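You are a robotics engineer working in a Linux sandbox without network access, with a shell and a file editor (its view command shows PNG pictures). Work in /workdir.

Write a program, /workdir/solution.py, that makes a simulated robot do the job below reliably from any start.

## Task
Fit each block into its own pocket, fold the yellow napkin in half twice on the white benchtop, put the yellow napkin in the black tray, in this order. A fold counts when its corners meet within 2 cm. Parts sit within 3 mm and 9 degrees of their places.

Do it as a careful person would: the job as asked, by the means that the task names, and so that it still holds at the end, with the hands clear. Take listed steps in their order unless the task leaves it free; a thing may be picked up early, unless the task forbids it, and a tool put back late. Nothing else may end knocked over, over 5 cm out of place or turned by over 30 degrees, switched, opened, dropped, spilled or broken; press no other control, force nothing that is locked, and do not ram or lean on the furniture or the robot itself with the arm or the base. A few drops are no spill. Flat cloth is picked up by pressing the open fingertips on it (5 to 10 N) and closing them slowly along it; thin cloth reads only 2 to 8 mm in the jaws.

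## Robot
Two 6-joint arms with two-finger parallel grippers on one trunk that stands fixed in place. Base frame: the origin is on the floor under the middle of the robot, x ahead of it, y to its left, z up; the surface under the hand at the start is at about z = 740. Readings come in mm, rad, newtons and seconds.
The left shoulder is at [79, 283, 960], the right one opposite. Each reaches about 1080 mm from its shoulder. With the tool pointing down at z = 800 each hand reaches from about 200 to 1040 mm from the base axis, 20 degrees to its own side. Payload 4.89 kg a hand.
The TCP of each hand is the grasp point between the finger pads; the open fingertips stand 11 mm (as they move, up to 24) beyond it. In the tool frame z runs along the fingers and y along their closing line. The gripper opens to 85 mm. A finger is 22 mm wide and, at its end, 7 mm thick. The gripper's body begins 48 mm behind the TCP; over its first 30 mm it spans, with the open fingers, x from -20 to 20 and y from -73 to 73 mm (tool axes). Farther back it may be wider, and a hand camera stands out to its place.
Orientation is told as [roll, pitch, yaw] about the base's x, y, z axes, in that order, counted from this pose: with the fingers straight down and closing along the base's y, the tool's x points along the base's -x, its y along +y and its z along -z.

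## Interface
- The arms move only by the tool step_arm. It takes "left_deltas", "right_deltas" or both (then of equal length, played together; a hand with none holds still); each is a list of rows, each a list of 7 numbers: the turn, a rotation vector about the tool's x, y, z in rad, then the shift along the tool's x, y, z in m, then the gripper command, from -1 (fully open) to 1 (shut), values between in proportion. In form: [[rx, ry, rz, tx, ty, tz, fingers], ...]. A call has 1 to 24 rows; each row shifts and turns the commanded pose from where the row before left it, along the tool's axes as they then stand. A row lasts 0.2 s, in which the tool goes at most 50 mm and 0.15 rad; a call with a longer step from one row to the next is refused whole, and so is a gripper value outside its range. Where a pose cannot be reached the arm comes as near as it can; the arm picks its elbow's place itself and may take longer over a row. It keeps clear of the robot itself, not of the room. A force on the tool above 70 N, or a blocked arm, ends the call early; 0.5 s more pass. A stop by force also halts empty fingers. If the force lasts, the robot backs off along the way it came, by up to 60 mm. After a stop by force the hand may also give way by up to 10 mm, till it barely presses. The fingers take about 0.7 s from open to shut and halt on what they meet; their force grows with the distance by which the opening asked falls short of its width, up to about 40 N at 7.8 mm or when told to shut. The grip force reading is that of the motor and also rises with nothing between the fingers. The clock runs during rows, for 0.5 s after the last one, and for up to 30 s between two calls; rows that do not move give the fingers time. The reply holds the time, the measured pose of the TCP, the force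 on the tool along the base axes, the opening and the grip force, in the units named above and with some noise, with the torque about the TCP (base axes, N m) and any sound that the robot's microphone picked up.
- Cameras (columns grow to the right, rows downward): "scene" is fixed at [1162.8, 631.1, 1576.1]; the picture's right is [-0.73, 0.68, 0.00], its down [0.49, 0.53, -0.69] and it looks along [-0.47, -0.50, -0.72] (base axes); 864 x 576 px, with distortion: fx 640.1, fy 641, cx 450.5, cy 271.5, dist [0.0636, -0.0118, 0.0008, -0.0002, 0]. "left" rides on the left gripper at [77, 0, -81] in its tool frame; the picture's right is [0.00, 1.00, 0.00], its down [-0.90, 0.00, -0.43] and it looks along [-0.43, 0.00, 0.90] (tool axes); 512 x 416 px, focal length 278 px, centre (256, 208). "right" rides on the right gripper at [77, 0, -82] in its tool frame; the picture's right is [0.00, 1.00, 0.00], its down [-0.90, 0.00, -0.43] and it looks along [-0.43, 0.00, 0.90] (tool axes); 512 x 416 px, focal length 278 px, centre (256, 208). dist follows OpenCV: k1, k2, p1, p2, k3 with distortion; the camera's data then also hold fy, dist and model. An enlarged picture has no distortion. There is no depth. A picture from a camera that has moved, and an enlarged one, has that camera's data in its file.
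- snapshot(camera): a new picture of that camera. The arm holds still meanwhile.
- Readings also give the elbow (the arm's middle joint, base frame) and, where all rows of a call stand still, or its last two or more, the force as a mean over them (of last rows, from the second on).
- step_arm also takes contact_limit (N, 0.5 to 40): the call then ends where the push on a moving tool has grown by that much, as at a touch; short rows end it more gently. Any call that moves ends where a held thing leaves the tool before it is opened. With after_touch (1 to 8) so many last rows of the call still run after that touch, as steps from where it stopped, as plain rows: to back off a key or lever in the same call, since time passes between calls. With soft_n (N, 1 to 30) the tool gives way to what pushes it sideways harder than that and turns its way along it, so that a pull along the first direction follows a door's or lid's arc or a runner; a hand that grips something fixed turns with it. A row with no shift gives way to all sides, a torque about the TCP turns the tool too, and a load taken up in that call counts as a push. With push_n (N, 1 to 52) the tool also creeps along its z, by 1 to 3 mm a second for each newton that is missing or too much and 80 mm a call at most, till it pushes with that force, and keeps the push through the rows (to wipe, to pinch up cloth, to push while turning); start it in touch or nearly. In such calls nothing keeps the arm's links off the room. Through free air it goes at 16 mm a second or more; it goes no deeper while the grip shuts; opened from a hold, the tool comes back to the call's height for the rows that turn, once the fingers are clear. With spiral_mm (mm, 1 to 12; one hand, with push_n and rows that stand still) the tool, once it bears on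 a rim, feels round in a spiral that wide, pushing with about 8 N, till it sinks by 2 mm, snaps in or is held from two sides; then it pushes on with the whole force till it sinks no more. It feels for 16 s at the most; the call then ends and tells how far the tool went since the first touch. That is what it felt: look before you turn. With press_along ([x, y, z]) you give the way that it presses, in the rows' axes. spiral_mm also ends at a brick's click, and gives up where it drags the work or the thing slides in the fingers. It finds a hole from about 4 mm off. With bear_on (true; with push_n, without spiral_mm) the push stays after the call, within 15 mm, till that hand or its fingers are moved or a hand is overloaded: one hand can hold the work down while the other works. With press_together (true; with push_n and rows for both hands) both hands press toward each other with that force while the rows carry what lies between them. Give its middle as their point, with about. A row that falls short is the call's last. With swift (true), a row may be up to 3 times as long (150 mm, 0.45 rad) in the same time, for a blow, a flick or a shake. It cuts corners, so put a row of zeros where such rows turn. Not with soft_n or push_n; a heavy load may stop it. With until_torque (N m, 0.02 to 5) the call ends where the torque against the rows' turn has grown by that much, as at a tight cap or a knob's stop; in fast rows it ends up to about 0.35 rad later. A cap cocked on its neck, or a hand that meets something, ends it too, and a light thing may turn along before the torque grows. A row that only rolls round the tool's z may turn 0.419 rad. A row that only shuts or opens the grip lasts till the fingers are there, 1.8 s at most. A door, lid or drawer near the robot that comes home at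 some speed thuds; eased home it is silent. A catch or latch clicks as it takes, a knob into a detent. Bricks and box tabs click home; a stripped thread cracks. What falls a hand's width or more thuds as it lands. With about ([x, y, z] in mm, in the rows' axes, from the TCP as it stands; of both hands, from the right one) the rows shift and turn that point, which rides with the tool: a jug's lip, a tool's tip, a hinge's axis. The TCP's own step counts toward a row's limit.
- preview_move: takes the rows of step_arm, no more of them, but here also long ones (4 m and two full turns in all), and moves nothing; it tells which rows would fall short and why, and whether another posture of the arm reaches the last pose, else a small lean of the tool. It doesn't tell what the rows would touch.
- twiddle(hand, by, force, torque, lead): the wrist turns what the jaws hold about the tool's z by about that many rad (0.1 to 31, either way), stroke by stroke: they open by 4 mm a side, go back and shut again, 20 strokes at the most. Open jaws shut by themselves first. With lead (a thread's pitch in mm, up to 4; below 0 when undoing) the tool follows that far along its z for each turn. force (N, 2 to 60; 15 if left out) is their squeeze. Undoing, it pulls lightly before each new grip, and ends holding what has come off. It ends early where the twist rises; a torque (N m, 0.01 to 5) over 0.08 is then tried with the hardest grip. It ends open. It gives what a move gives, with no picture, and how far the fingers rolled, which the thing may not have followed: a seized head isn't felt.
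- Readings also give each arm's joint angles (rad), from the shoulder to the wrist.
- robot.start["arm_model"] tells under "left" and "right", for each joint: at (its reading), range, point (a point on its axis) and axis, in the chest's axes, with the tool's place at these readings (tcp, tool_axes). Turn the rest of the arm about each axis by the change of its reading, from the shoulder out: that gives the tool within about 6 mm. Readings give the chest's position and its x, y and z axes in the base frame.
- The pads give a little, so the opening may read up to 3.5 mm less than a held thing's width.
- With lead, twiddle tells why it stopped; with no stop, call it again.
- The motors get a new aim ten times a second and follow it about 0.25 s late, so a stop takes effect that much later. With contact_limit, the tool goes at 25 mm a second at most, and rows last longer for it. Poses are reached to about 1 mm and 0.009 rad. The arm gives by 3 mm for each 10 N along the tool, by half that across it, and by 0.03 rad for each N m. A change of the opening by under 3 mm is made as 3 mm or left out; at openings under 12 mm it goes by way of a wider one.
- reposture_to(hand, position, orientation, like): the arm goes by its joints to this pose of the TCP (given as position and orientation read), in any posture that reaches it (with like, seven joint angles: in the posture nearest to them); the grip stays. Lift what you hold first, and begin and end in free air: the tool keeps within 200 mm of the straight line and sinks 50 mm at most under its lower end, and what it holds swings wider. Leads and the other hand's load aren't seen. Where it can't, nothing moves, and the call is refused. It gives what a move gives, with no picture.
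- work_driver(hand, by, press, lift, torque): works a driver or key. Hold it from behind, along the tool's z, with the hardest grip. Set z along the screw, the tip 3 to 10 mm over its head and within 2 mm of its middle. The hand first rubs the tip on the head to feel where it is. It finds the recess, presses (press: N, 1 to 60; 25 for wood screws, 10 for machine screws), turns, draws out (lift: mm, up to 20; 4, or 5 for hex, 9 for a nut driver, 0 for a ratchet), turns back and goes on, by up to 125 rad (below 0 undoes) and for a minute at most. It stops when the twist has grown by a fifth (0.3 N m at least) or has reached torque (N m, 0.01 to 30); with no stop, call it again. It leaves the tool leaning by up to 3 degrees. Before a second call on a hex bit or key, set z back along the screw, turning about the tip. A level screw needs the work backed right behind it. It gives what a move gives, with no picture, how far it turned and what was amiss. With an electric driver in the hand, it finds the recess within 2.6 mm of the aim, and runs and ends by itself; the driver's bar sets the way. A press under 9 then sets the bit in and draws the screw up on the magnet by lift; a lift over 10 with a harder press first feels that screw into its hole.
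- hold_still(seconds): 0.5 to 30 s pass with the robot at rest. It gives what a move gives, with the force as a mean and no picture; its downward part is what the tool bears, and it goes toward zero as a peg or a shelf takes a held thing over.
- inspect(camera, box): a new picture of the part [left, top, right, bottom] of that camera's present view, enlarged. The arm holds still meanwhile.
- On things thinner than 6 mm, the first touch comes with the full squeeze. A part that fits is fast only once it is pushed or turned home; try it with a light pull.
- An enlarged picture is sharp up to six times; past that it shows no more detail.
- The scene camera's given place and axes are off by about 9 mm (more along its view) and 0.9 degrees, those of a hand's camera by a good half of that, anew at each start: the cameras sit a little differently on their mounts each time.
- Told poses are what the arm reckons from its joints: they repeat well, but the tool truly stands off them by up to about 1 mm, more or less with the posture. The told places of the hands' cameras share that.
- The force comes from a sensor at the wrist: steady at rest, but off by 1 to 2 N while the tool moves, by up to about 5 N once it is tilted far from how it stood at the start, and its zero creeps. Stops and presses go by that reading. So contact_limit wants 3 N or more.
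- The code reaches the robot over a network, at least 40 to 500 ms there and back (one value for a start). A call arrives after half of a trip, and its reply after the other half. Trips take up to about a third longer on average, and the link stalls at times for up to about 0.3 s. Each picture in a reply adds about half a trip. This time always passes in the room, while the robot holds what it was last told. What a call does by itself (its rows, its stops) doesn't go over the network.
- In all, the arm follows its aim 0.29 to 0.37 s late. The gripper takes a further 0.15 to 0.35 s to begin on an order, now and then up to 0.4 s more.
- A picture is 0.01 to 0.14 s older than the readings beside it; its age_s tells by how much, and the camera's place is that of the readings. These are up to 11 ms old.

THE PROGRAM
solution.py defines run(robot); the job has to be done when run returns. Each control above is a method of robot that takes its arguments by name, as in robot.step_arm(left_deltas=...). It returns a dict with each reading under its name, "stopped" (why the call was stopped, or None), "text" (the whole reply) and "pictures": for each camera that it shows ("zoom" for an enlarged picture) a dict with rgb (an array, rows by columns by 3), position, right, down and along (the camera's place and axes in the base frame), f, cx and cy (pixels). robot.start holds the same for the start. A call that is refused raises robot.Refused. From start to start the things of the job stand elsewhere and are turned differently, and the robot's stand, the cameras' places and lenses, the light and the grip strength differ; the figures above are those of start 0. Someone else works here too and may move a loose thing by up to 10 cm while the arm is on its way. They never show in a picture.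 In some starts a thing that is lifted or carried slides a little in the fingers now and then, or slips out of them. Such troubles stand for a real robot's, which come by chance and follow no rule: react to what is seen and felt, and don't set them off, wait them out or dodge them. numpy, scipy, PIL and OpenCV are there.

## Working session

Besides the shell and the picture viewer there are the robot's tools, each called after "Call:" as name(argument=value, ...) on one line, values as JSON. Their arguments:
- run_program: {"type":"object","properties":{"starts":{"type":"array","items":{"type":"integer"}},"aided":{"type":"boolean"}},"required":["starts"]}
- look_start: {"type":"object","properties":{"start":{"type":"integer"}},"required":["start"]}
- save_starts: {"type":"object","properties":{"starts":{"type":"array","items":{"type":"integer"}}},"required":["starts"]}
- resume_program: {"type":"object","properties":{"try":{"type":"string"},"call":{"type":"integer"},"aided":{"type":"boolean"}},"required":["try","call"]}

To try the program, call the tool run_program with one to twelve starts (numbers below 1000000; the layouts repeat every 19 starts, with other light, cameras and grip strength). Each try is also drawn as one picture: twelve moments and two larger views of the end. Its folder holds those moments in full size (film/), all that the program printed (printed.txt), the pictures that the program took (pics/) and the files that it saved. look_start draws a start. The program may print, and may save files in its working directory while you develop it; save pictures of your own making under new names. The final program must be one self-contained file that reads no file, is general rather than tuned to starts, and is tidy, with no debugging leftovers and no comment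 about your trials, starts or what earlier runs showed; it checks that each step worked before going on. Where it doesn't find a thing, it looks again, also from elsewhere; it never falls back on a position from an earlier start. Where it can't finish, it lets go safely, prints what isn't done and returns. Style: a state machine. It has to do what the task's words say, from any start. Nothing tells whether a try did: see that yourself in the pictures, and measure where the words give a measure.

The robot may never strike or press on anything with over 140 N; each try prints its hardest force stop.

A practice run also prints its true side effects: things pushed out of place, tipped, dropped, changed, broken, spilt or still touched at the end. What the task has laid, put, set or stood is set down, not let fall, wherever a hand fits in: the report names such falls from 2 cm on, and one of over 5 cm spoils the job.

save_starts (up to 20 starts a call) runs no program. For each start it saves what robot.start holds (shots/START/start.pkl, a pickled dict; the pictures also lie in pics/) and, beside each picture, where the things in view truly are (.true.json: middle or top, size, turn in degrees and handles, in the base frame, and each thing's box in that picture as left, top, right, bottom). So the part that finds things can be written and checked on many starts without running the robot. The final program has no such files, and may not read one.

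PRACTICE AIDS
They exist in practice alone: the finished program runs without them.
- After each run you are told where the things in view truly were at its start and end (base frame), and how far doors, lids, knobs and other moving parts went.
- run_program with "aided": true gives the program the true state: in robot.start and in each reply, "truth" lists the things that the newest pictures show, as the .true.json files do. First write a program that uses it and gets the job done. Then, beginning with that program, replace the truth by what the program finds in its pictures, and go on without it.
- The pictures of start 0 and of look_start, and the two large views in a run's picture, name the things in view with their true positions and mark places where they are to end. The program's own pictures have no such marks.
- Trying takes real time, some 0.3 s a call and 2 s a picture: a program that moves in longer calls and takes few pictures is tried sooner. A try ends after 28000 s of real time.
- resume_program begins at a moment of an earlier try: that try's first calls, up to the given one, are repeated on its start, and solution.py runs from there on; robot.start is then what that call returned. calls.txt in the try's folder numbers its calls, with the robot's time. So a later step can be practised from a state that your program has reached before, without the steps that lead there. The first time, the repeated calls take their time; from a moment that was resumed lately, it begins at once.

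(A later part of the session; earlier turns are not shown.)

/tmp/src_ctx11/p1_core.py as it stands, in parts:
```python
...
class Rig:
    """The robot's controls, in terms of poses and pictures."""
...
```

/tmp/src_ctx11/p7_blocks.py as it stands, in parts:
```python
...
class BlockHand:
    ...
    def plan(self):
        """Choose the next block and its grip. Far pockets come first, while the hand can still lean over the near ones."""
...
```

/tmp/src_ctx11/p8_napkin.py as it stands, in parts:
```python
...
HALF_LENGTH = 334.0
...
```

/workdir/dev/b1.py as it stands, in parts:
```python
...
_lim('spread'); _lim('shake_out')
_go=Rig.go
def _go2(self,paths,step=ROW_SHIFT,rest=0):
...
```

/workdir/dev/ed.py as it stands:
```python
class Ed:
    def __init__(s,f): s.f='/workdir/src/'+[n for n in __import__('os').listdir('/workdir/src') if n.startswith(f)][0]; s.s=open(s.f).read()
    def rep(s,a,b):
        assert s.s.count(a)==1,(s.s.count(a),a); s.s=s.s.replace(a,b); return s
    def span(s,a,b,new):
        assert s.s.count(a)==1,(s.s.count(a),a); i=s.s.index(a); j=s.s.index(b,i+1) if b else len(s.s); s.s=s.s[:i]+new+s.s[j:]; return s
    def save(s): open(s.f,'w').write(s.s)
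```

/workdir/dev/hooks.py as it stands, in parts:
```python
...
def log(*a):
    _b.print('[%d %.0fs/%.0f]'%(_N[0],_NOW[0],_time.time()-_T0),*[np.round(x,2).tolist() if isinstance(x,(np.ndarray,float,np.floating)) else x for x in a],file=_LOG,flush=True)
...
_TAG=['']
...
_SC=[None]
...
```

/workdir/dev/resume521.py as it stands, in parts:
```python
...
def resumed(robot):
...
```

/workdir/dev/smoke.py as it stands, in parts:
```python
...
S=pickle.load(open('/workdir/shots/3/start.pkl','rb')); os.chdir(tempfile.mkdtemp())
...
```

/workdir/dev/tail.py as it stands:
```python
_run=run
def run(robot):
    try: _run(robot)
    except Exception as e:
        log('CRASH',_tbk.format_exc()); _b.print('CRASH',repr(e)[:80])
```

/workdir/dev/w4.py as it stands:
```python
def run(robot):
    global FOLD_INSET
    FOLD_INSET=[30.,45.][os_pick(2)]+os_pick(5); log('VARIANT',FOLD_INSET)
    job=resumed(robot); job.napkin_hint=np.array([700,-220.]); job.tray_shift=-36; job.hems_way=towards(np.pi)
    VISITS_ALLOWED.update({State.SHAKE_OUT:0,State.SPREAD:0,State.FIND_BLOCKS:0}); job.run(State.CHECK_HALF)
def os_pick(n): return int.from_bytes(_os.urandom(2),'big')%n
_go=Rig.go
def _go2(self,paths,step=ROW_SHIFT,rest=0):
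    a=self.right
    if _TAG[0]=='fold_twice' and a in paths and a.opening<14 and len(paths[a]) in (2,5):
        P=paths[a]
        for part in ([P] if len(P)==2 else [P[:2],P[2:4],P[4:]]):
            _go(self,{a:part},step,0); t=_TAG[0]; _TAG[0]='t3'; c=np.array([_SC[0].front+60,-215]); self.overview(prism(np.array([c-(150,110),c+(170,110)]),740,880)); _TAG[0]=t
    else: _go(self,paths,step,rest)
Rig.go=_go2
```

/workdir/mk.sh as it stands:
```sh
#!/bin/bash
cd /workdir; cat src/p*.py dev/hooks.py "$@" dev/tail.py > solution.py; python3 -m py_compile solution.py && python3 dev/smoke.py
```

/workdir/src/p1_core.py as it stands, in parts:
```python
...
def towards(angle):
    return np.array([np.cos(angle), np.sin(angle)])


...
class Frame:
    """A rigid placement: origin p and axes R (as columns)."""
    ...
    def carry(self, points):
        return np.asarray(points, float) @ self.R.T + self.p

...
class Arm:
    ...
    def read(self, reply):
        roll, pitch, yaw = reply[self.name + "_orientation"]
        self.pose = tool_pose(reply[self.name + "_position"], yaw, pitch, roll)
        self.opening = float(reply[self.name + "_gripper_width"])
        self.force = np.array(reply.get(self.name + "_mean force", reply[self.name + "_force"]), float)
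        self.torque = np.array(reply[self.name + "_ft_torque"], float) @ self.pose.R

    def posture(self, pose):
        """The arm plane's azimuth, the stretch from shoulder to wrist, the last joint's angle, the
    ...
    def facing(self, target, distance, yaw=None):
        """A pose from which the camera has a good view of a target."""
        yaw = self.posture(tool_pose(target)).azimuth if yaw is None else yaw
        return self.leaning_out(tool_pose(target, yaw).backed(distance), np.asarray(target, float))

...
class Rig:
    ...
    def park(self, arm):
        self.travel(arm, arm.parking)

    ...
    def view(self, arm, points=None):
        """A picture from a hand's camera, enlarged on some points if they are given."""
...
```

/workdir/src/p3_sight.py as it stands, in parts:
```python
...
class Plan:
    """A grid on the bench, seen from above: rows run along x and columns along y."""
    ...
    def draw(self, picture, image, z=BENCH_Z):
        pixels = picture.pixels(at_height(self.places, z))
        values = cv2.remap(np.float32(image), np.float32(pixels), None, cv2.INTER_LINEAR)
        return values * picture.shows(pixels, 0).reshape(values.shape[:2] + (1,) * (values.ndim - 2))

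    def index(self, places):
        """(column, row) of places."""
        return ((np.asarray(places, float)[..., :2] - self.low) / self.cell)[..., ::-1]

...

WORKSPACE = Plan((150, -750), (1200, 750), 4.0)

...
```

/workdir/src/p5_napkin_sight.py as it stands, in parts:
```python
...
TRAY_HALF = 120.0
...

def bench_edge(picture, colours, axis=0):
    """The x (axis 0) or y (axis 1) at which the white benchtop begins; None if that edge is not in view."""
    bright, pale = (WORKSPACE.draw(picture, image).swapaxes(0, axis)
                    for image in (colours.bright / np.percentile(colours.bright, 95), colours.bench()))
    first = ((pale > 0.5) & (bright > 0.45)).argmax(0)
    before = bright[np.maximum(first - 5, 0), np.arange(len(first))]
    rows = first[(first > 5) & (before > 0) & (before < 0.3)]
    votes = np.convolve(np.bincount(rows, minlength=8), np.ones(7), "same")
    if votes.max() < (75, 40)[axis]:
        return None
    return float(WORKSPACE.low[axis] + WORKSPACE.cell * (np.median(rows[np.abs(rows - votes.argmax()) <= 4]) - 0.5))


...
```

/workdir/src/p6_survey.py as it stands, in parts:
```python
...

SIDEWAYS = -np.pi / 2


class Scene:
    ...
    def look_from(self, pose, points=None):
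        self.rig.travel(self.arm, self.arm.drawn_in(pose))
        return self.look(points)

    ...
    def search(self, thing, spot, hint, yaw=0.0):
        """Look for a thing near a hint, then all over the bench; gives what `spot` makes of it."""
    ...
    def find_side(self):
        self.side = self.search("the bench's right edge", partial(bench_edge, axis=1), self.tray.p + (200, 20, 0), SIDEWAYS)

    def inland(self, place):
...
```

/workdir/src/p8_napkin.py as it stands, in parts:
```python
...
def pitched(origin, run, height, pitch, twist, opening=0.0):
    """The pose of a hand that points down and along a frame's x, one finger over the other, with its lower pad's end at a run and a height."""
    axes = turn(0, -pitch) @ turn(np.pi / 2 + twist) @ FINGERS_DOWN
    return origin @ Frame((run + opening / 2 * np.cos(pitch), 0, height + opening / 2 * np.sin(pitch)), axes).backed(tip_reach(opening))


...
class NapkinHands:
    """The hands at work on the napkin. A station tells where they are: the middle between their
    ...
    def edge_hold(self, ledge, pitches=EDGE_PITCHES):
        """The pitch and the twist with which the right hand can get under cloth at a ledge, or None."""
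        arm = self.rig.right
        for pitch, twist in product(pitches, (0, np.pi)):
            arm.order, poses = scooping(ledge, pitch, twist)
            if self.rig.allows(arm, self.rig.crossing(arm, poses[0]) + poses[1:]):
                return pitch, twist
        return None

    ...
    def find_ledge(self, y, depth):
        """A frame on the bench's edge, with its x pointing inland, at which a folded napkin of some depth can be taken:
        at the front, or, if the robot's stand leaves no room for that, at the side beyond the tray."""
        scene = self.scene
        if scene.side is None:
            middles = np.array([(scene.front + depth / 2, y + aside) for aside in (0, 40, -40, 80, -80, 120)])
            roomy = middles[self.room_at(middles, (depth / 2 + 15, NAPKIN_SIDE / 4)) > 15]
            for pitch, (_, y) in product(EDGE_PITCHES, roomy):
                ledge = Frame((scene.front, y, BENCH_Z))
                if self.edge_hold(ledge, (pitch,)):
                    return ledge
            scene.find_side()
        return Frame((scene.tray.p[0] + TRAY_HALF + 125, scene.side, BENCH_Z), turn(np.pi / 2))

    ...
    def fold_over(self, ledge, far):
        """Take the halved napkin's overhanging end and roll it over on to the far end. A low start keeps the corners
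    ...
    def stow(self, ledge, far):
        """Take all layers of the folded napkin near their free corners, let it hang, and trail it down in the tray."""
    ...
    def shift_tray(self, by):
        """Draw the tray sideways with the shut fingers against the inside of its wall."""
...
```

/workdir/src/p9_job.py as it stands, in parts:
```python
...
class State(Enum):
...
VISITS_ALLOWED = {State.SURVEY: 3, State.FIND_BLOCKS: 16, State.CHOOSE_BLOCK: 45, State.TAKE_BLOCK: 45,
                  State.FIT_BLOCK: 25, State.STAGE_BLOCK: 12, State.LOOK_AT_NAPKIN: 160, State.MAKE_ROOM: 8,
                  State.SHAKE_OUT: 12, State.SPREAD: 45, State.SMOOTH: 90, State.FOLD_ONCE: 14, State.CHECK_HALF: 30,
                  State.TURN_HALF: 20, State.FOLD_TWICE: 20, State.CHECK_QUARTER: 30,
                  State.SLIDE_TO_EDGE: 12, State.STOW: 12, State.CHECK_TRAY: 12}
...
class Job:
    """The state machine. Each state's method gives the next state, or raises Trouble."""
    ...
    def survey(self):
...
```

View /workdir/v/a.png

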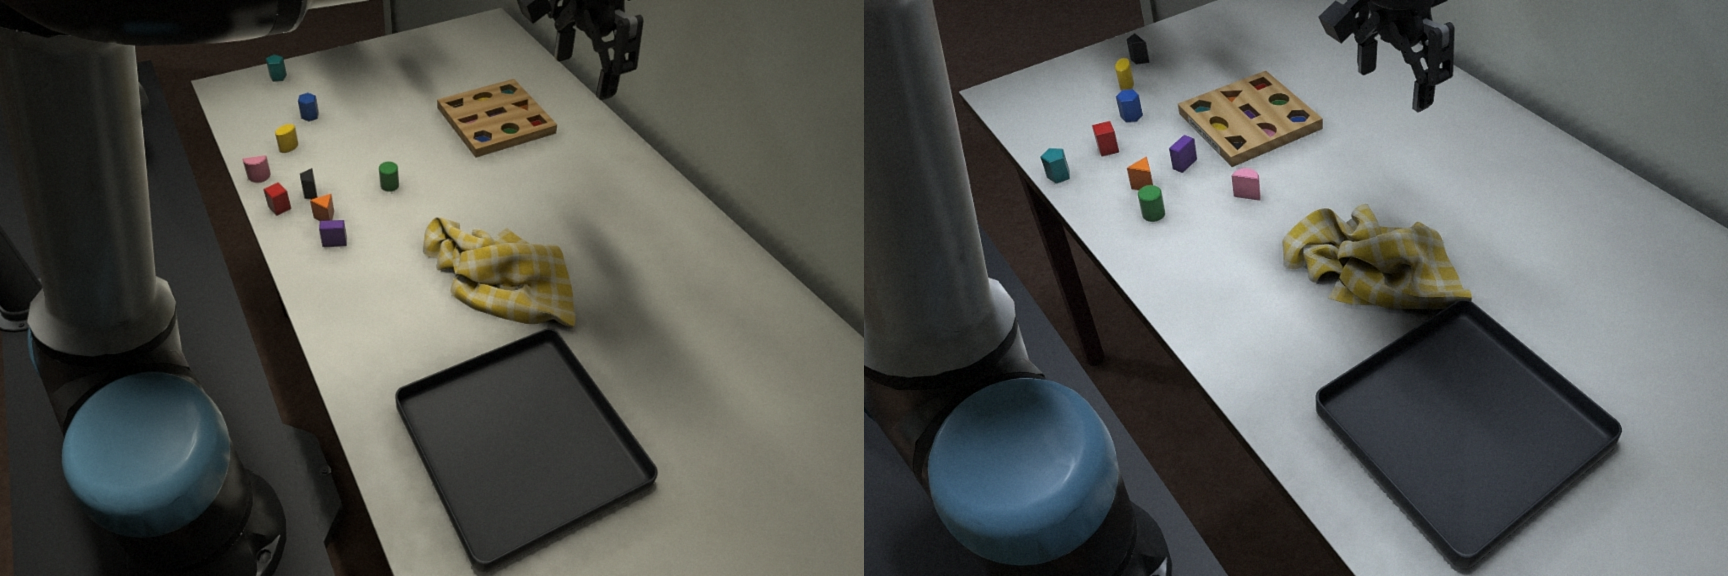

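```bash
cd /workdir && python3 - <<'E'
exec(open('dev/ed.py').read())
e=Ed('p3'); e.rep("WORKSPACE = Plan((150, -750), (1200, 750), 4.0)","WORKSPACE = Plan((150, -902), (1200, 750), 4.0)"); e.save()
e=Ed('p5')
e.rep('''def bench_edge(picture, colours, axis=0):
    """The x (axis 0) or y (axis 1) at which the white benchtop begins; None if that edge is not in view."""
    bright, pale = (WORKSPACE.draw(picture, image).swapaxes(0, axis)''','''def bench_edge(picture, colours, plan=WORKSPACE, axis=0):
    """The x (axis 0) or y (axis 1) at which the white benchtop begins within a plan; None if that edge is not in view."""
    bright, pale = (plan.draw(picture, image).swapaxes(0, axis)''')
e.rep("if votes.max() < (75, 40)[axis]:","if votes.max() < min(75, len(first) / 2):")
e.rep("return float(WORKSPACE.low[axis] + WORKSPACE.cell * (np","return float(plan.low[axis] + plan.cell * (np")
e.save()
e=Ed('p6')
e.rep('''        self.side = self.search("the bench's right edge", partial(bench_edge, axis=1), self.tray.p + (200, 20, 0), SIDEWAYS)
''','''        """Find the bench's right edge behind the tray."""
        x, y = self.tray.p[:2] + (BEHIND_TRAY, -TRAY_HALF)
        spot = partial(bench_edge, plan=Plan((x - 80, y - 400), (x + 80, y), 3.0), axis=1)
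        self.side = self.search("the bench's right edge", spot, np.array([x, y]), SIDEWAYS)
''')
e.rep("SIDEWAYS = -np.pi / 2\n","SIDEWAYS = -np.pi / 2\nBEHIND_TRAY = 245.0\n")
e.save()
e=Ed('p8'); e.rep("scene.tray.p[0] + TRAY_HALF + 125, scene.side","scene.tray.p[0] + BEHIND_TRAY, scene.side"); e.save()
E
cat dev/smoke.py | head -60; cat dev/lay.py; cat dev/f2.sh
```

```text
# crude offline smoke test: kinematic robot that always returns the start pictures
import pickle,runpy,os,numpy as np,tempfile
from scipy.spatial.transform import Rotation as Ro
S=pickle.load(open('/workdir/shots/3/start.pkl','rb')); os.chdir(tempfile.mkdtemp())
import json; TR=json.load(open('/workdir/shots/3/pics/000_scene.true.json'))['things']
class Stop(BaseException): pass
class Robot:
    class Refused(Exception): pass
    start=S; n=0
    def __init__(s): s.r={k:v for k,v in S.items() if k!='pictures'}; s.r.update(stopped=None,text='')
    def tick(s):
        s.n+=1
        if s.n>12: raise Stop
    def step_arm(s,**kw):
        s.tick()
        for a in('left','right'):
            D=np.diag([-1.,1,-1]); R=Ro.from_euler('xyz',s.r[a+'_orientation']).as_matrix()@D; p=np.array(s.r[a+'_position'],float)
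            for row in kw.get(a+'_deltas',[]): p=p+R@np.array(row[3:6])*1000; R=R@Ro.from_rotvec(row[:3]).as_matrix()
            s.r[a+'_position']=p.tolist(); s.r[a+'_orientation']=Ro.from_matrix(R@D).as_euler('xyz').tolist()
        return dict(s.r)
    def hold_still(s,seconds): return dict(s.r)
    def snapshot(s,camera): s.tick(); return dict(pictures={camera:S['pictures'][camera]},text='',stopped=None,truth=TR)
    def inspect(s,camera,box): s.tick(); return dict(pictures={'zoom':S['pictures'][camera]},text='',stopped=None,truth=TR)
G=runpy.run_path("/workdir/solution.py")
try: G["run"](Robot())
except Stop: print('smoke ok')
if os.path.exists('log.txt') and 'CRASH' in open('log.txt').read(): print(open('log.txt').read()[-500:])
exec(open('dev/common.py').read())
exec(''.join(open(f).read() for f in sorted(glob.glob('src/p[6-9]*.py'))))
import pickle,json
for k in range(19):
    st=pickle.load(open(f'shots/{k}/start.pkl','rb'))
    class R: start=st
    T={}
    for f in glob.glob(f'shots/{k}/**/*.true.json',recursive=True):
        j=json.load(open(f))
        for t in (j if isinstance(j,list) else j.get('things',j.get('truth',[]))): T[t['name']]=t
    job=Job(R); S,H=job.scene,job.napkin_hands; b=T['block board']; tr=(T.get('kit tray') or T['black tray']); tp=tr.get('top') or tr['centre']
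    S.board=Frame([*b['centre'][:2],760],turn(np.radians(b['yaw']))); S.tray=Frame([*tp[:2],740]); S.front=tp[0]-195; S.seated=set(SHAPES)
    room=H.lane()[1]
    if room<8: S.tray=S.tray.shifted((0,-min(42.0,2*(16-room)),0))
    m,room=H.lane(); p=H.turning_place(m); r=length(p-S.obstacles()[:,:2]).min()-187
    g=H.plan_fold(m+(0,150),m-(0,150))
    mids=np.array([(S.front+140,m[1]+a) for a in (0,40,-40,80,120)])
    print(k,'front',S.front,'lane',m[1],'room %.0f'%room,'turn',(p-(S.front,0)).tolist(),'room %.0f'%r,'fold',g and round(g.cost,2),'ys',mids[H.room_at(mids,(207,85))>15][:,1].tolist())
    if k in (5,8,0,13):
        arm=job.rig.right
        for way,grip in ((0.0,(24,-50)),(ACROSS,(12,-24))):
            for pitch in (0.85,0.5):
                for tw in (0,np.pi):
                    pk=Pickup((S.front-27,m[1]),way,grip,pitch,tw); end=Frame((S.front-27,m[1]+85,740))
                    print('   ',round(way,1),pitch,round(tw),np.round(np.unwrap([arm.posture(pk.folding(end,200*s,100,s)).twist for s in np.linspace(0,1,7)]),1).tolist(),[int(arm.slack(pk.folding(end,334*s,20,s))) for s in (0,1)])
r=$(ls -d runs/*_start* | tail -1); n=$((10#${r:5:3})); grep -E "ENDS|AT |FACES|PRINT|GAPS check_q|CRASH" -A0 $r/log.txt | grep -v "^--" | sed 's/^\[[^]]*\]//' | cut -c1-150; python3 dev/sh.py 5 330 ${n}_${r##*start} t3,s_check_q x
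```

```bash
cd /workdir && cat > dev/w6.py <<'E'
def run(robot):
    job=Job(robot); S,H,rig=job.scene,job.napkin_hands,job.rig; _SC[0]=S
    job.survey()
    L=H.find_ledge(-100,HALF_LENGTH); log('LEDGE',L.p,L.yaw,'true side',_TRUTH['white benchtop']['top'][1]-640 if 'white benchtop' in _TRUTH else '')
    log('HOLD',H.edge_hold(L))
    _TAG[0]='side'; S.look_from(S.arm.facing(L.carry((140,0,0)),400,SIDEWAYS))
    rig.park(rig.left)
    NapkinHands.check_held=lambda self,least=0: None
    H.fold_over(L,L@Frame((309,0,0))); H.stow(L,L@Frame((138,0,0)))
    H.shift_tray(0.0); log('END')
E
./mk.sh dev/w6.py
```

```text
smoke ok
```

Call:
run_program(starts=[5,8], aided=true)

```text
start 5: the program ran to its end; ended at 116 s after 85 calls; force stops 0; side effects: none; picture: runs/084_start5/film.png
truly, at the start (base frame, mm): block board middle [712.0, 170.0, 750.0], turned 179.0 degrees; square block middle [273.0, 109.0, 761.0], turned 13.0 degrees; round block middle [459.0, 83.0, 761.0], turned 120.0 degrees; hexagonal block middle [398.0, 334.0, 761.0], turned 124.0 degrees; triangular block middle [338.0, 54.0, 761.0], turned -58.0 degrees; oblong block middle [328.0, -7.0, 761.0], turned -22.0 degrees; half-round block middle [262.0, 196.0, 761.0], turned 167.0 degrees; pentagonal block middle [383.0, 488.0, 761.0], turned -90.0 degrees; oval block middle [334.0, 259.0, 761.0], turned 21.0 degrees; trapezoid block middle [329.0, 120.0, 761.0], turned 78.0 degrees; yellow napkin middle [517.0, -167.0, 762.0], its own corners [[509.0, -72.0, 741.0], [464.0, -155.0, 741.0], [586.0, -299.0, 741.0], [590.0, -95.0, 742.0]], 28% lying open; white benchtop top [575.0, -100.0, 740.0], turned -90.0 degrees; kit tray top [420.0, -435.0, 744.0],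 turned -90.0 degrees
truly, at the end (base frame, mm): block board middle [712.0, 170.0, 750.0], turned 179.0 degrees; square block middle [273.0, 109.0, 761.0], turned 13.0 degrees; round block middle [459.0, 83.0, 761.0], turned 120.0 degrees; hexagonal block middle [398.0, 334.0, 761.0], turned 124.0 degrees; triangular block middle [338.0, 54.0, 761.0], turned -58.0 degrees; oblong block middle [328.0, -7.0, 761.0], turned -22.0 degrees; half-round block middle [262.0, 196.0, 761.0], turned 167.0 degrees; oval block middle [334.0, 259.0, 761.0], turned 21.0 degrees; trapezoid block middle [329.0, 120.0, 761.0], turned 78.0 degrees; yellow napkin middle [517.0, -167.0, 762.0], its own corners [[509.0, -72.0, 741.0], [464.0, -155.0, 741.0], [586.0, -299.0, 741.0], [590.0, -95.0, 742.0]], 28% lying open; white benchtop top [575.0, -100.0, 740.0], turned -90.0 degrees; kit tray top [420.0, -435.0, 744.0], turned -90.0 degrees; black tray middle [420.0, -435.0, 755.0], turned -90.0 degrees
CRASH Trouble("the right hand cannot get under the folded napkin's edge")

start 8: the program ran to its end; ended at 126 s after 81 calls; force stops 0; side effects: none; picture: runs/084_start8/film.png
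truly, at the start (base frame, mm): block board middle [607.0, 133.0, 750.0], turned -93.0 degrees; square block middle [393.0, 206.0, 761.0], turned -105.0 degrees; round block middle [374.0, 33.0, 761.0], turned 29.0 degrees; hexagonal block middle [463.0, 261.0, 761.0], turned 90.0 degrees; triangular block middle [399.0, 97.0, 761.0], turned -51.0 degrees; oblong block middle [467.0, 102.0, 761.0], turned 22.0 degrees; half-round block middle [504.0, -14.0, 761.0], turned -50.0 degrees; pentagonal block middle [306.0, 191.0, 761.0], turned -150.0 degrees; oval block middle [499.0, 345.0, 761.0], turned 52.0 degrees; trapezoid block middle [554.0, 402.0, 761.0], turned 91.0 degrees; yellow napkin middle [544.0, -230.0, 761.0], its own corners [[520.0, -143.0, 740.0], [470.0, -244.0, 741.0], [606.0, -360.0, 741.0], [575.0, -145.0, 741.0]], 28% lying open; white benchtop top [625.0, -150.0, 740.0], turned -90.0 degrees; kit tray top [470.0, -485.0, 744.0], turned -90.0 degrees; black tray middle [470.0, -485.0, 755.0], turned -90.0 degrees
truly, at the end (base frame, mm): block board middle [607.0, 133.0, 750.0], turned -93.0 degrees; round block middle [374.0, 33.0, 761.0], turned 29.0 degrees; pentagonal block middle [306.0, 191.0, 761.0], turned -150.0 degrees; yellow napkin middle [544.0, -230.0, 761.0], its own corners [[520.0, -143.0, 740.0], [470.0, -244.0, 741.0], [606.0, -360.0, 741.0], [575.0, -145.0, 741.0]], 28% lying open; white benchtop top [625.0, -150.0, 740.0], turned -90.0 degrees; kit tray top [470.0, -485.0, 744.0], turned -90.0 degrees; black tray middle [470.0, -485.0, 755.0], turned -90.0 degrees
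```

```bash
cd /workdir && for s in 5 8; do echo == $s; grep -n "" runs/084_start$s/log.txt | sed -n '/pic left survey/,$p' | tail -48 | cut -c1-260 | grep -vE "pic " | tail -32; done
```

```text
== 5
74:[70 75s/113]   step_arm 4  l p[530.7, -431.0, 1069.9] a[-1.66, -0.466, 0.389] f[0.0, -0.6, 0.3] t0.10 w85.3
76:[72 75s/115]   preview_move 9  l p[530.7, -431.0, 1069.9] a[-1.66, -0.466, 0.389] f[0.0, -0.6, 0.3] t0.10 w85.3 every row is in reach
77:[73 82s/121]   step_arm 24  l p[380.7, 539.6, 1048.9] a[-0.004, -0.0, -0.001] f[-0.5, -0.3, 0.3] t-0.03 w85.3
78:[74 83s/123]   step_arm 1  l p[381.5, 540.6, 1048.8] a[-0.004, -0.0, 0.0] f[-0.5, -0.4, 0.2] t-0.01 w85.3
79:[75 83s/124]   preview_move 24  r p[380.1, -540.0, 1050.2] a[0.0, -0.0, 0.0] f[0.6, 0.6, 0.3] t0.06 w85.3 every row is in reach
80:[76 89s/131]   step_arm 24  r p[654.5, -771.6, 875.7] a[-3.011, -0.002, -0.813] f[-1.7, 1.4, 0.3] t-0.11 w75.2
81:[77 91s/133]   step_arm 3  r p[665.7, -782.1, 867.3] a[3.141, -0.001, -0.848] f[-1.9, 0.7, -0.2] t0.12 w75.2
82:[78 96s/140]   step_arm 19  r p[666.6, -738.1, 787.2] a[3.141, -0.002, -0.848] f[-2.0, 0.5, -0.2] t0.08 w75.2
83:[79 99s/145]   step_arm 11  r p[666.5, -769.4, 767.9] a[3.141, -0.002, -0.848] f[-2.3, 0.7, -0.2] t0.03 w0.0
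84:[79 99s/145] FACES right 0.0 pitch 0.85 [666.0, -751.0]
86:[81 105s/152]   step_arm 24  r p[666.4, -585.8, 817.9] a[-3.14, -0.0, 0.449] f[0.5, -1.3, -0.5] t0.13 w0.0
87:[82 110s/156]   step_arm 18  r p[666.1, -448.6, 780.4] a[-3.14, -0.0, 0.449] f[0.7, -0.8, -0.5] t0.06 w0.0
88:[83 112s/157]   step_arm 2  r p[666.0, -448.7, 780.4] a[-3.14, -0.0, 0.449] f[0.4, -1.1, -0.7] t0.10 w18.0
89:[84 115s/159]   step_arm 7  r p[665.8, -428.9, 907.2] a[-3.131, 0.007, 0.442] f[0.6, -1.5, -1.8] t0.07 w18.0
90:[84 115s/159] FACES right 18.0 pitch 0.44 [641.0, -751.0]
92:[85 115s/160] CRASH Traceback (most recent call last):
93:  File "solution.py", line 2746, in run
94:    try: _run(robot)
95:         ~~~~^^^^^^^
96:  File "solution.py", line 2742, in run
97:    H.fold_over(L,L@Frame((309,0,0))); H.stow(L,L@Frame((138,0,0)))
98:                                       ~~~~~~^^^^^^^^^^^^^^^^^^^^^^
99:  File "solution.py", line 2248, in stow
100:    _, twist = self.take_edge(here, least=2.0)
101:               ~~~~~~~~~~~~~~^^^^^^^^^^^^^^^^^
102:  File "solution.py", line 2707, in _sf2
103:    try: return _sf(self,ledge,least)
104:                ~~~^^^^^^^^^^^^^^^^^^
105:  File "solution.py", line 2036, in take_edge
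106:    raise Trouble("the right hand cannot get under the folded napkin's edge")
107:<run_path>.Trouble: the right hand cannot get under the folded napkin's edge
108:
== 8
54:[50 43s/63]   preview_move 9  l p[559.8, -415.9, 1058.1] a[-1.684, -0.49, 0.441] f[1.7, -0.3, 1.1] t0.20 w85.3 every row is in reach
55:[51 46s/64]   step_arm 4  l p[557.7, -454.2, 1045.6] a[-1.706, -0.536, 0.47] f[1.6, -0.2, 1.1] t0.20 w85.3
57:[53 46s/65]   preview_move 9  l p[557.7, -454.2, 1045.6] a[-1.706, -0.536, 0.47] f[1.6, -0.2, 1.1] t0.20 w85.3 every row is in reach
58:[54 52s/71]   step_arm 24  l p[376.7, 539.4, 1046.6] a[0.002, -0.0, -0.007] f[0.0, -0.4, 0.3] t-0.07 w85.3
59:[55 52s/72]   step_arm 1  l p[376.8, 539.4, 1046.8] a[0.002, 0.002, -0.005] f[-0.0, -0.5, -0.0] t-0.04 w85.3
60:[56 52s/73]   preview_move 24  r p[380.2, -540.1, 1050.0] a[0.0, -0.0, 0.0] f[0.0, -0.3, 0.3] t-0.02 w85.3 every row is in reach
61:[57 59s/78]   step_arm 24  r p[700.1, -818.1, 875.3] a[-3.009, -0.0, -0.816] f[-0.4, 1.4, -3.8] t0.22 w75.1
62:[58 60s/80]   step_arm 3  r p[714.0, -831.0, 867.8] a[-3.141, -0.002, -0.852] f[0.1, 0.9, -3.4] t0.29 w75.1
63:[59 65s/85]   step_arm 19  r p[713.5, -786.4, 786.6] a[-3.141, -0.002, -0.852] f[-0.4, 1.5, -3.9] t0.24 w75.1
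64:[60 68s/88]   step_arm 11  r p[712.7, -816.9, 767.0] a[-3.141, 0.002, -0.848] f[-0.2, 1.2, -3.4] t0.23 w0.0
65:[60 68s/88] FACES right 0.0 pitch 0.85 [713.0, -799.0]
67:[62 73s/97]   step_arm 24  r p[714.1, -634.3, 818.0] a[3.138, 0.004, 0.447] f[-0.4, -1.6, 3.4] t0.45 w0.0
68:[63 78s/103]   step_arm 18  r p[714.7, -497.4, 780.0] a[3.138, 0.002, 0.447] f[0.3, -1.8, 3.5] t0.49 w0.0
69:[64 79s/105]   step_arm 2  r p[714.7, -497.4, 779.9] a[3.138, 0.002, 0.447] f[0.4, -1.9, 3.3] t0.53 w17.9
70:[65 81s/108]   step_arm 7  r p[714.6, -476.1, 907.3] a[3.138, 0.003, 0.445] f[-0.1, -2.1, 2.6] t0.47 w17.9
71:[66 81s/108]   preview_move 24  r p[714.6, -476.1, 907.3] a[3.138, 0.003, 0.445] f[-0.1, -2.1, 2.6] t0.47 w17.9 every row is in reach
72:[67 86s/113]   step_arm 13  r p[689.6, -829.9, 868.9] a[3.141, -0.003, -0.847] f[-0.6, 1.2, -2.5] t0.33 w75.1
73:[68 90s/118]   step_arm 19  r p[688.0, -787.1, 786.9] a[-3.138, -0.002, -0.85] f[0.2, 0.6, -3.6] t0.30 w75.1
74:[69 93s/121]   step_arm 11  r p[688.3, -817.9, 767.4] a[-3.138, -0.002, -0.85] f[0.3, 1.1, -3.4] t0.25 w0.0
75:[69 93s/121] FACES right 0.0 pitch 0.85 [688.0, -799.0]
77:[71 98s/127]   step_arm 19  r p[688.3, -745.8, 967.8] a[3.138, 0.004, -0.302] f[0.1, 0.3, -1.7] t0.02 w0.0
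78:[72 98s/127]   preview_move 18  r p[688.3, -745.8, 967.8] a[3.138, 0.004, -0.302] f[0.1, 0.3, -1.7] t0.02 w0.0 every row is in reach
79:[73 104s/133]   step_arm 24  r p[441.4, -398.9, 938.1] a[3.138, -0.002, -0.297] f[0.9, 0.9, -1.1] t-0.08 w0.0
80:[74 105s/135]   step_arm 3  r p[441.2, -402.7, 922.9] a[3.138, -0.0, -0.295] f[0.4, 0.6, -1.3] t-0.02 w0.0
81:[75 110s/141]   step_arm 23  r p[443.4, -555.6, 779.7] a[-3.138, 0.002, -0.597] f[0.0, 0.8, -2.6] t0.09 w0.0
82:[76 112s/143]   step_arm 2  r p[443.5, -555.6, 779.6] a[-3.138, -0.006, -0.602] f[-0.0, 1.2, -2.5] t0.02 w17.9
83:[77 114s/145]   step_arm 6  r p[442.7, -572.4, 904.2] a[-3.138, -0.004, -0.599] f[0.0, 1.3, -3.2] t0.09 w17.9
84:[78 121s/151]   step_arm 24  r p[468.8, -484.5, 865.4] a[-0.002, -0.002, 0.002] f[0.3, -0.2, 0.4] t-0.03 w0.0
85:[79 122s/153]   step_arm 2  r p[469.0, -484.2, 821.4] a[-0.003, -0.002, 0.002] f[-0.1, -0.2, 0.8] t-0.05 w0.0
86:[80 124s/155]   step_arm 10 {'contact_limit': 5} r p[468.3, -484.7, 776.6] a[-0.003, -0.002, 0.002] f[0.5, -0.2, 0.8] t-0.05 w0.0
87:[81 126s/156]   step_arm 6  r p[468.4, -484.5, 886.0] a[0.005, -0.004, 0.002] f[0.4, -0.6, -0.1] t-0.09 w0.0
88:[81 126s/156] END
```

```bash
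cd /workdir && python3 - <<'E'
exec(open('dev/ed.py').read())
e=Ed('p8')
e.rep('''        for pitch, twist in product(pitches, (0, np.pi)):
''','''        twists = sorted((0, np.pi), key=lambda twist: abs(arm.posture(pitched(ledge, 0, 0, 0, twist)).twist))
        for pitch, twist in product(pitches, twists):
''')
e.save()
s=open('dev/b1.py').read(); s=s[:s.index('_go=Rig.go')]; open('dev/b1.py','w').write(s)
open('dev/w4.py','w').write('''def run(robot):
    job=resumed(robot); job.napkin_hint=np.array([700,-220.]); job.tray_home=-485; job.hems_way=towards(np.pi)
    VISITS_ALLOWED.update({State.SHAKE_OUT:0,State.SPREAD:0,State.FIND_BLOCKS:0}); job.run(State.CHECK_HALF)
''')
E
./mk.sh dev/b1.py dev/resume521.py dev/w4.py
```

```text
smoke ok
```

Call:
resume_program(try="049_start15", call=386, aided=true)

```text
start 15: the program ran to its end; ended at 936 s after 79 calls; force stops 0; side effects: none; picture: runs/085_start15/film.png
truly, at the start (base frame, mm): block board middle [955.0, 77.0, 750.0], turned 40.0 degrees; square block middle [925.0, 253.0, 761.0], turned 166.0 degrees; round block middle [708.0, 32.0, 761.0], turned -103.0 degrees; hexagonal block middle [652.0, -49.0, 761.0], turned -45.0 degrees; triangular block middle [817.0, 362.0, 761.0], turned 133.0 degrees; oblong block middle [677.0, 112.0, 761.0], turned -30.0 degrees; half-round block middle [810.0, 13.0, 761.0], turned -86.0 degrees; pentagonal block middle [741.0, 303.0, 761.0], turned 18.0 degrees; oval block middle [792.0, 108.0, 761.0], turned -159.0 degrees; trapezoid block middle [647.0, 395.0, 761.0], turned -75.0 degrees; yellow napkin middle [818.0, -199.0, 760.0], its own corners [[808.0, -108.0, 741.0], [742.0, -179.0, 741.0], [819.0, -292.0, 741.0],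 [905.0, -139.0, 741.0]], 27% lying open; white benchtop top [925.0, -150.0, 740.0], turned -90.0 degrees; kit tray top [770.0, -485.0, 744.0], turned -90.0 degrees; black tray middle [770.0, -485.0, 755.0], turned -90.0 degrees
truly, at the end (base frame, mm): block board middle [955.0, 77.0, 750.0], turned 40.0 degrees; square block middle [877.0, 84.0, 768.0], turned 129.0 degrees; round block middle [919.0, 119.0, 768.0], turned -95.0 degrees; hexagonal block middle [962.0, 155.0, 768.0], turned -21.0 degrees; triangular block middle [910.0, 37.0, 768.0], turned 160.0 degrees; oblong block middle [955.0, 77.0, 768.0], turned 39.0 degrees; half-round block middle [997.0, 114.0, 768.0], turned 40.0 degrees; pentagonal block middle [948.0, 0.0, 768.0], turned -33.0 degrees; oval block middle [990.0, 34.0, 768.0], turned -141.0 degrees; trapezoid block middle [1034.0, 69.0, 768.0], turned 40.0 degrees; yellow napkin middle [764.0, -471.0, 750.0], its own corners [[681.0, -419.0, 745.0], [678.0, -417.0, 746.0], [690.0, -404.0, 745.0], [685.0, -405.0, 747.0]], 23% lying open; white benchtop top [925.0, -150.0, 740.0], turned -90.0 degrees; kit tray top [771.0, -484.0, 744.0], turned -90.0 degrees
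```

```bash
cd /workdir && grep -E "STATE|CHECK|FAR|FACES|PRINT|GAPS|CLOTH|TRAY|CRASH" runs/085_start15/log.txt | cut -c1-170; python3 dev/sh.py 5 330 85_15 s_check_h,s_fold_tw,s_check_q,s_stow,s_check_t
```

```text
[0 0s/3] STATE check_half 
[6 762s/9] CLOTH area 0.47 sides [164, 334, 163, 331] misfit 5 hems [(340, 2), (327, 2), (162, 2), (152, 2)]
[6 762s/9] GAPS check_half [9, 331, 333, 330, 332, 7] MAX 333 
[7 762s/10] CHECK half TURN_HALF 10
[7 762s/10] STATE turn_half 
[17 789s/53] STATE fold_twice 
[21 798s/61] CLOTH area 0.46 sides [327, 161, 329, 163] misfit 3 hems [(330, 2), (325, 2), (162, 2), (140, 1)]
[21 798s/61] GAPS fold_twice [9, 328, 330, 328, 330, 13] MAX 330 
[22 798s/62] FAR [884.16, -218.8] over 21.74 yaw -0.02
[27 815s/82] FACES right 1.9 pitch 0.85 [573.0, -211.0]
[32 829s/129] STATE check_quarter 
[36 838s/136] CLOTH area 0.23 sides [163, 160, 162, 166] misfit 4 hems [(167, 2), (162, 2), (162, 2), (100, 1)]
[36 838s/136] GAPS check_quarter [6, 13, 12, 16, 12, 8] MAX 16 [[1, 6, 0], [13, -5, 0], [12, 2, 4]]
[37 838s/137] CHECK quarter SLIDE_TO_EDGE 16 fur 0
[37 838s/137] STATE slide_to_edge 
[49 873s/185] STATE stow 
[53 881s/192] CLOTH area 0.24 sides [169, 166, 170, 158] misfit 3 hems [(172, 2), (170, 2), (167, 2), (160, 2)]
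[53 881s/192] GAPS stow [8, 13, 16, 15, 13, 10] MAX 16 [[-8, 0, 2], [2, 12, 5], [-7, 11, 10]]
[54 881s/193] FAR [714.3, -213.21] over 22.7 yaw 0.0
[59 899s/217] FACES right 3.0 pitch 0.85 [573.0, -189.0]
[66 918s/298] STATE check_tray 
[71 928s/307] CLOTH area 0.21 sides [129, 173, 158, 171] misfit 9 hems [(165, 2), (157, 2), (112, 1), (82, 1)]
[71 928s/307] TRAY [[-92, 80], [-77, -47], [95, -69], [78, 88]] [[-86, 79, 7], [-86, -44, 5], [77, -65, 4], [79, 88, 9]]
[71 928s/307] GAPS check_tray [3, 17, 14, 17, 13, 5] MAX 18 [[-3, 2, 1], [9, 15, 0], [4, 14, 2]]
[72 928s/308] CHECK tray SHAKE_OUT 18 fur 0
[75 936s/314] PRINT Gave up at SHAKE_OUT: the napkin is not in the tray, folded twice.
```

View /workdir/v/a.png

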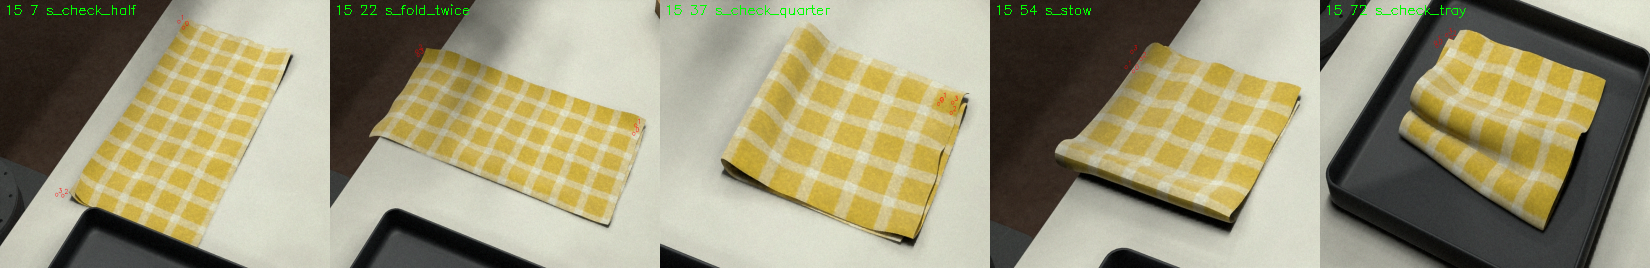

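```bash
cd /workdir && sed -n '/    def stow/,/    def shift_tray/p' /tmp/src_ctx11/p8_napkin.py; grep -n "class Pickup" -A32 /tmp/src_ctx11/p8_napkin.py; grep -n "def slide_to_edge" -A32 /tmp/src_ctx11/p9_job.py; grep -E "GAPS (check_q|stow|check_t)|TRAY|CLOTH area 0.2" runs/081_start*/log.txt | grep -B3 -A1 "TRAY" | cut -c1-190; sed -n '/STATE stow/,/STATE check_tray/p' runs/085_start15/log.txt | cut -c1-170
```

```text
    def stow(self, place, pickup):
        """Take all layers of the folded napkin by their faces, let it hang, and trail it down in the tray."""
        rig, arm = self.rig, self.rig.right
        self.take_edge(arm, place, pickup.axes)
        self.check_held(least=2.0)
        slant = ACROSS / 2 * pickup.at_corner
        half, pitch = NAPKIN_SIDE / 4 / np.cos(slant), arm.pose.lean

        def pose_at(origin, run, height, lean):
            return origin @ Frame((run, 0, height), turn(0, pitch - lean) @ turn(-slant) @ pickup.axes).backed(tip_reach(0))

        here = Frame(at_height(tip_of(arm), BENCH_Z), turn(slant))
        rig.go({arm: [pose_at(here, 12, 80, min(pitch, 0.6)), pose_at(here, 60, 2 * half + 35, 0.3)]}, step=12)
        path = [(half + 15, 2 * half + 35, 0.3), (half + 5, 2 * half - 10, 0.3), (0.45 * half, 1.45 * half, 0.45),
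                (60 - half, 55, 0.6), (27 - half, 20, 0.6)]
        for quarters in (0, 1, -1, 2):
            poses = [pose_at(self.scene.tray @ Frame((0, 0, 0), turn(slant + quarters * np.pi / 2)), *point) for point in path]
            if rig.allows(arm, poses + [poses[-1].backed(30)]):
                rig.go({arm: poses[:2]}, step=20, rest=2)
                self.check_held(least=2.0)
                rig.go({arm: poses[2:]}, step=10, rest=1)
                self.let_edge_go(arm)
                return
        raise Trouble("the right hand cannot lay the napkin in the tray")

    def shift_tray(self, by):
259:    def slide_to_edge(self):
260-        if self.tray_shift:
261-            self.rig.park(self.rig.left)
262-            self.napkin_hands.shift_tray(-self.tray_shift)
263-            self.tray_shift = 0.0
264-        self.bring_to_edge(self.hems_way, HALF_LENGTH / 2, (False, True))
265-        return State.STOW
266-
267-    def stow(self):
268-        self.see_folded(4)
269-        edge, outward = self.sheet.end(self.hems_way)
270-        if abs(edge[0] - self.pickup.place[0]) > 8 or abs(outward[1]) > 0.15:
271-            return State.SLIDE_TO_EDGE
272-        if self.pickup.at_corner:
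273-            edge = self.sheet.cloth.rim(edge - 12 * outward, -left_of(outward))
274-        self.rig.park(self.rig.left)
275-        self.napkin_hands.stow(edge, self.pickup)
276-        self.napkin_hint = self.scene.tray.p[:2]
277-        return State.CHECK_TRAY
278-
279-    def check_tray(self):
280-        cloth = self.see_napkin(4).cloth
281-        beyond = outside_by(TRAY_OUTLINE, self.scene.tray.local(at_height(cloth.outline, BENCH_Z))[:, :2]).max()
282-        self.stowed = beyond < 5 and self.sheet.measures(HALF_LENGTH / 2, HALF_LENGTH / 2, 18, skew=0.2)
283-        return State.FIND_BLOCKS if self.stowed else State.SHAKE_OUT
284-
285-
286-def run(robot):
287-    Job(robot).run()
runs/081_start77/log.txt:[355 685s/1252] CLOTH area 0.23 sides [166, 164, 160, 166] misfit 4 hems [(167, 2), (160, 2), (157, 2), (157, 2)]
runs/081_start77/log.txt:[355 685s/1252] GAPS stow [4, 7, 12, 5, 8, 10] MAX 12 [[-2, 0, 4], [-4, 5, 4], [-9, -4, 7]]
runs/081_start77/log.txt:[373 732s/1370] CLOTH area 0.24 sides [167, 171, 164, 165] misfit 3 hems [(167, 2), (167, 2), (162, 2), (105, 0)]
runs/081_start77/log.txt:[373 732s/1370] TRAY [[-89, 79], [-72, -87], [97, -68], [74, 94]] [[-87, 82, 6], [-70, -84, 5], [96, -67, 8], [77, 99, 5]]
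runs/081_start77/log.txt:[373 732s/1370] GAPS check_tray [1, 4, 6, 4, 5, 9] MAX 9 [[0, 0, 1], [-1, 4, 1], [-2, -5, 3]]
--
runs/081_start86/log.txt:[584 1308s/2521] CLOTH area 0.23 sides [167, 164, 162, 158] misfit 4 hems [(162, 2), (115, 1), (102, 1), (70, 1)]
runs/081_start86/log.txt:[584 1308s/2521] GAPS stow [12, 9, 9, 8, 6, 4] MAX 13 [[-8, -9, -4], [0, -7, -6], [-2, -9, -2]]
runs/081_start86/log.txt:[601 1358s/2634] CLOTH area 0.24 sides [163, 166, 169, 167] misfit 4 hems [(172, 2), (162, 2)]
runs/081_start86/log.txt:[601 1358s/2634] TRAY [[-91, 78], [-73, -84], [91, -67], [74, 101]] [[-93, 77, 11], [-74, -82, 7], [92, -64, 7], [72, 102, 8]]
runs/081_start86/log.txt:[601 1358s/2634] GAPS check_tray [10, 7, 10, 7, 7, 4] MAX 10 [[-8, -6, 0], [-2, -6, -4], [-2, -10, -2]]
--
runs/081_start94/log.txt:[496 1058s/1923] CLOTH area 0.23 sides [166, 166, 163, 161] misfit 5 hems [(162, 2), (140, 1), (127, 1)]
runs/081_start94/log.txt:[496 1058s/1923] GAPS stow [6, 10, 5, 14, 11, 6] MAX 14 [[-6, -3, -1], [3, 5, -9], [3, 4, -3]]
runs/081_start94/log.txt:[514 1107s/2031] CLOTH area 0.22 sides [150, 172, 158, 165] misfit 8 hems [(162, 2), (162, 2), (152, 2), (97, 1)]
runs/081_start94/log.txt:[514 1107s/2031] TRAY [[-93, 75], [-72, -73], [99, -57], [70, 98]] [[-90, 76, 5], [-73, -68, 16], [88, -60, 6], [74, 100, 6]]
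runs/081_start94/log.txt:[514 1107s/2031] GAPS check_tray [6, 5, 5, 5, 8, 2] MAX 8 [[-6, -2, 0], [-4, 3, -1], [-2, 5, -1]]
[49 873s/185] STATE stow 
[50 876s/187]   step_arm 13  r p[380.5, -538.2, 1050.4] a[-0.007, 0.002, 0.005] f[-1.3, -0.4, -0.2] t-0.03 w0.0
[51 881s/191]   step_arm 20  l p[608.4, -178.0, 1133.9] a[-1.572, -0.091, 0.117] f[-0.6, 0.3, 0.9] t-0.05 w84.7
[52 881s/191]   pic left stow
[53 881s/192]   pic left stow
[53 881s/192] NAP stow [[559, -142, 731], [551, -142, 733], [561, -130, 736], [552, -131, 741]] open 0.25 top 757.0
[53 881s/192] CLOTH area 0.24 sides [169, 166, 170, 158] misfit 3 hems [(172, 2), (170, 2), (167, 2), (160, 2)]
[53 881s/192] GAPS stow [8, 13, 16, 15, 13, 10] MAX 16 [[-8, 0, 2], [2, 12, 5], [-7, 11, 10]]
[54 881s/193]   pic scene s_stow
[54 881s/193] FAR [714.3, -213.21] over 22.7 yaw 0.0
[55 887s/196]   step_arm 20  l p[382.6, 540.3, 1050.0] a[-0.005, 0.001, 0.0] f[-0.5, 0.9, -0.1] t0.09 w84.7
[56 887s/196]   preview_move 24  r p[379.9, -538.1, 1050.9] a[-0.007, 0.002, 0.005] f[0.1, -0.5, -0.3] t-0.08 w0.0 every row is in reach
[57 892s/200]   step_arm 16  r p[541.4, -189.1, 866.2] a[1.572, 0.002, -0.85] f[0.9, 0.4, 1.0] t-0.04 w74.4
[58 896s/207]   step_arm 19  r p[585.2, -189.0, 786.9] a[1.572, 0.002, -0.85] f[0.6, -0.5, -0.6] t0.05 w74.4
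[59 899s/217]   step_arm 11  r p[554.4, -188.6, 767.7] a[1.572, 0.002, -0.848] f[0.8, 0.3, 0.2] t-0.06 w3.0
[59 899s/217] FACES right 3.0 pitch 0.85 [573.0, -189.0]
[60 899s/218]   pic right g_stow
[61 904s/241]   step_arm 19  r p[625.1, -189.3, 967.4] a[1.571, -0.0, -0.302] f[-0.1, -0.8, -0.6] t0.09 w3.0
[62 904s/241]   preview_move 18  r p[625.1, -189.3, 967.4] a[1.571, -0.0, -0.302] f[-0.1, -0.8, -0.6] t0.09 w3.0 every row is in reach
[63 909s/261]   step_arm 23  r p[852.9, -459.1, 922.7] a[1.571, -0.0, -0.304] f[0.4, -0.1, -0.4] t0.01 w3.0
[64 915s/288]   step_arm 23  r p[696.7, -461.7, 780.0] a[1.583, -0.0, -0.595] f[0.8, 0.5, 0.6] t-0.06 w3.0
[65 916s/292]   step_arm 2  r p[696.7, -461.7, 780.0] a[1.583, -0.0, -0.595] f[0.7, 0.2, 0.1] t-0.08 w18.1
[66 918s/298]   step_arm 6  r p[680.5, -462.0, 904.8] a[1.581, -0.0, -0.595] f[0.5, -0.4, -0.2] t-0.02 w18.1
[66 918s/298] STATE check_tray 
```

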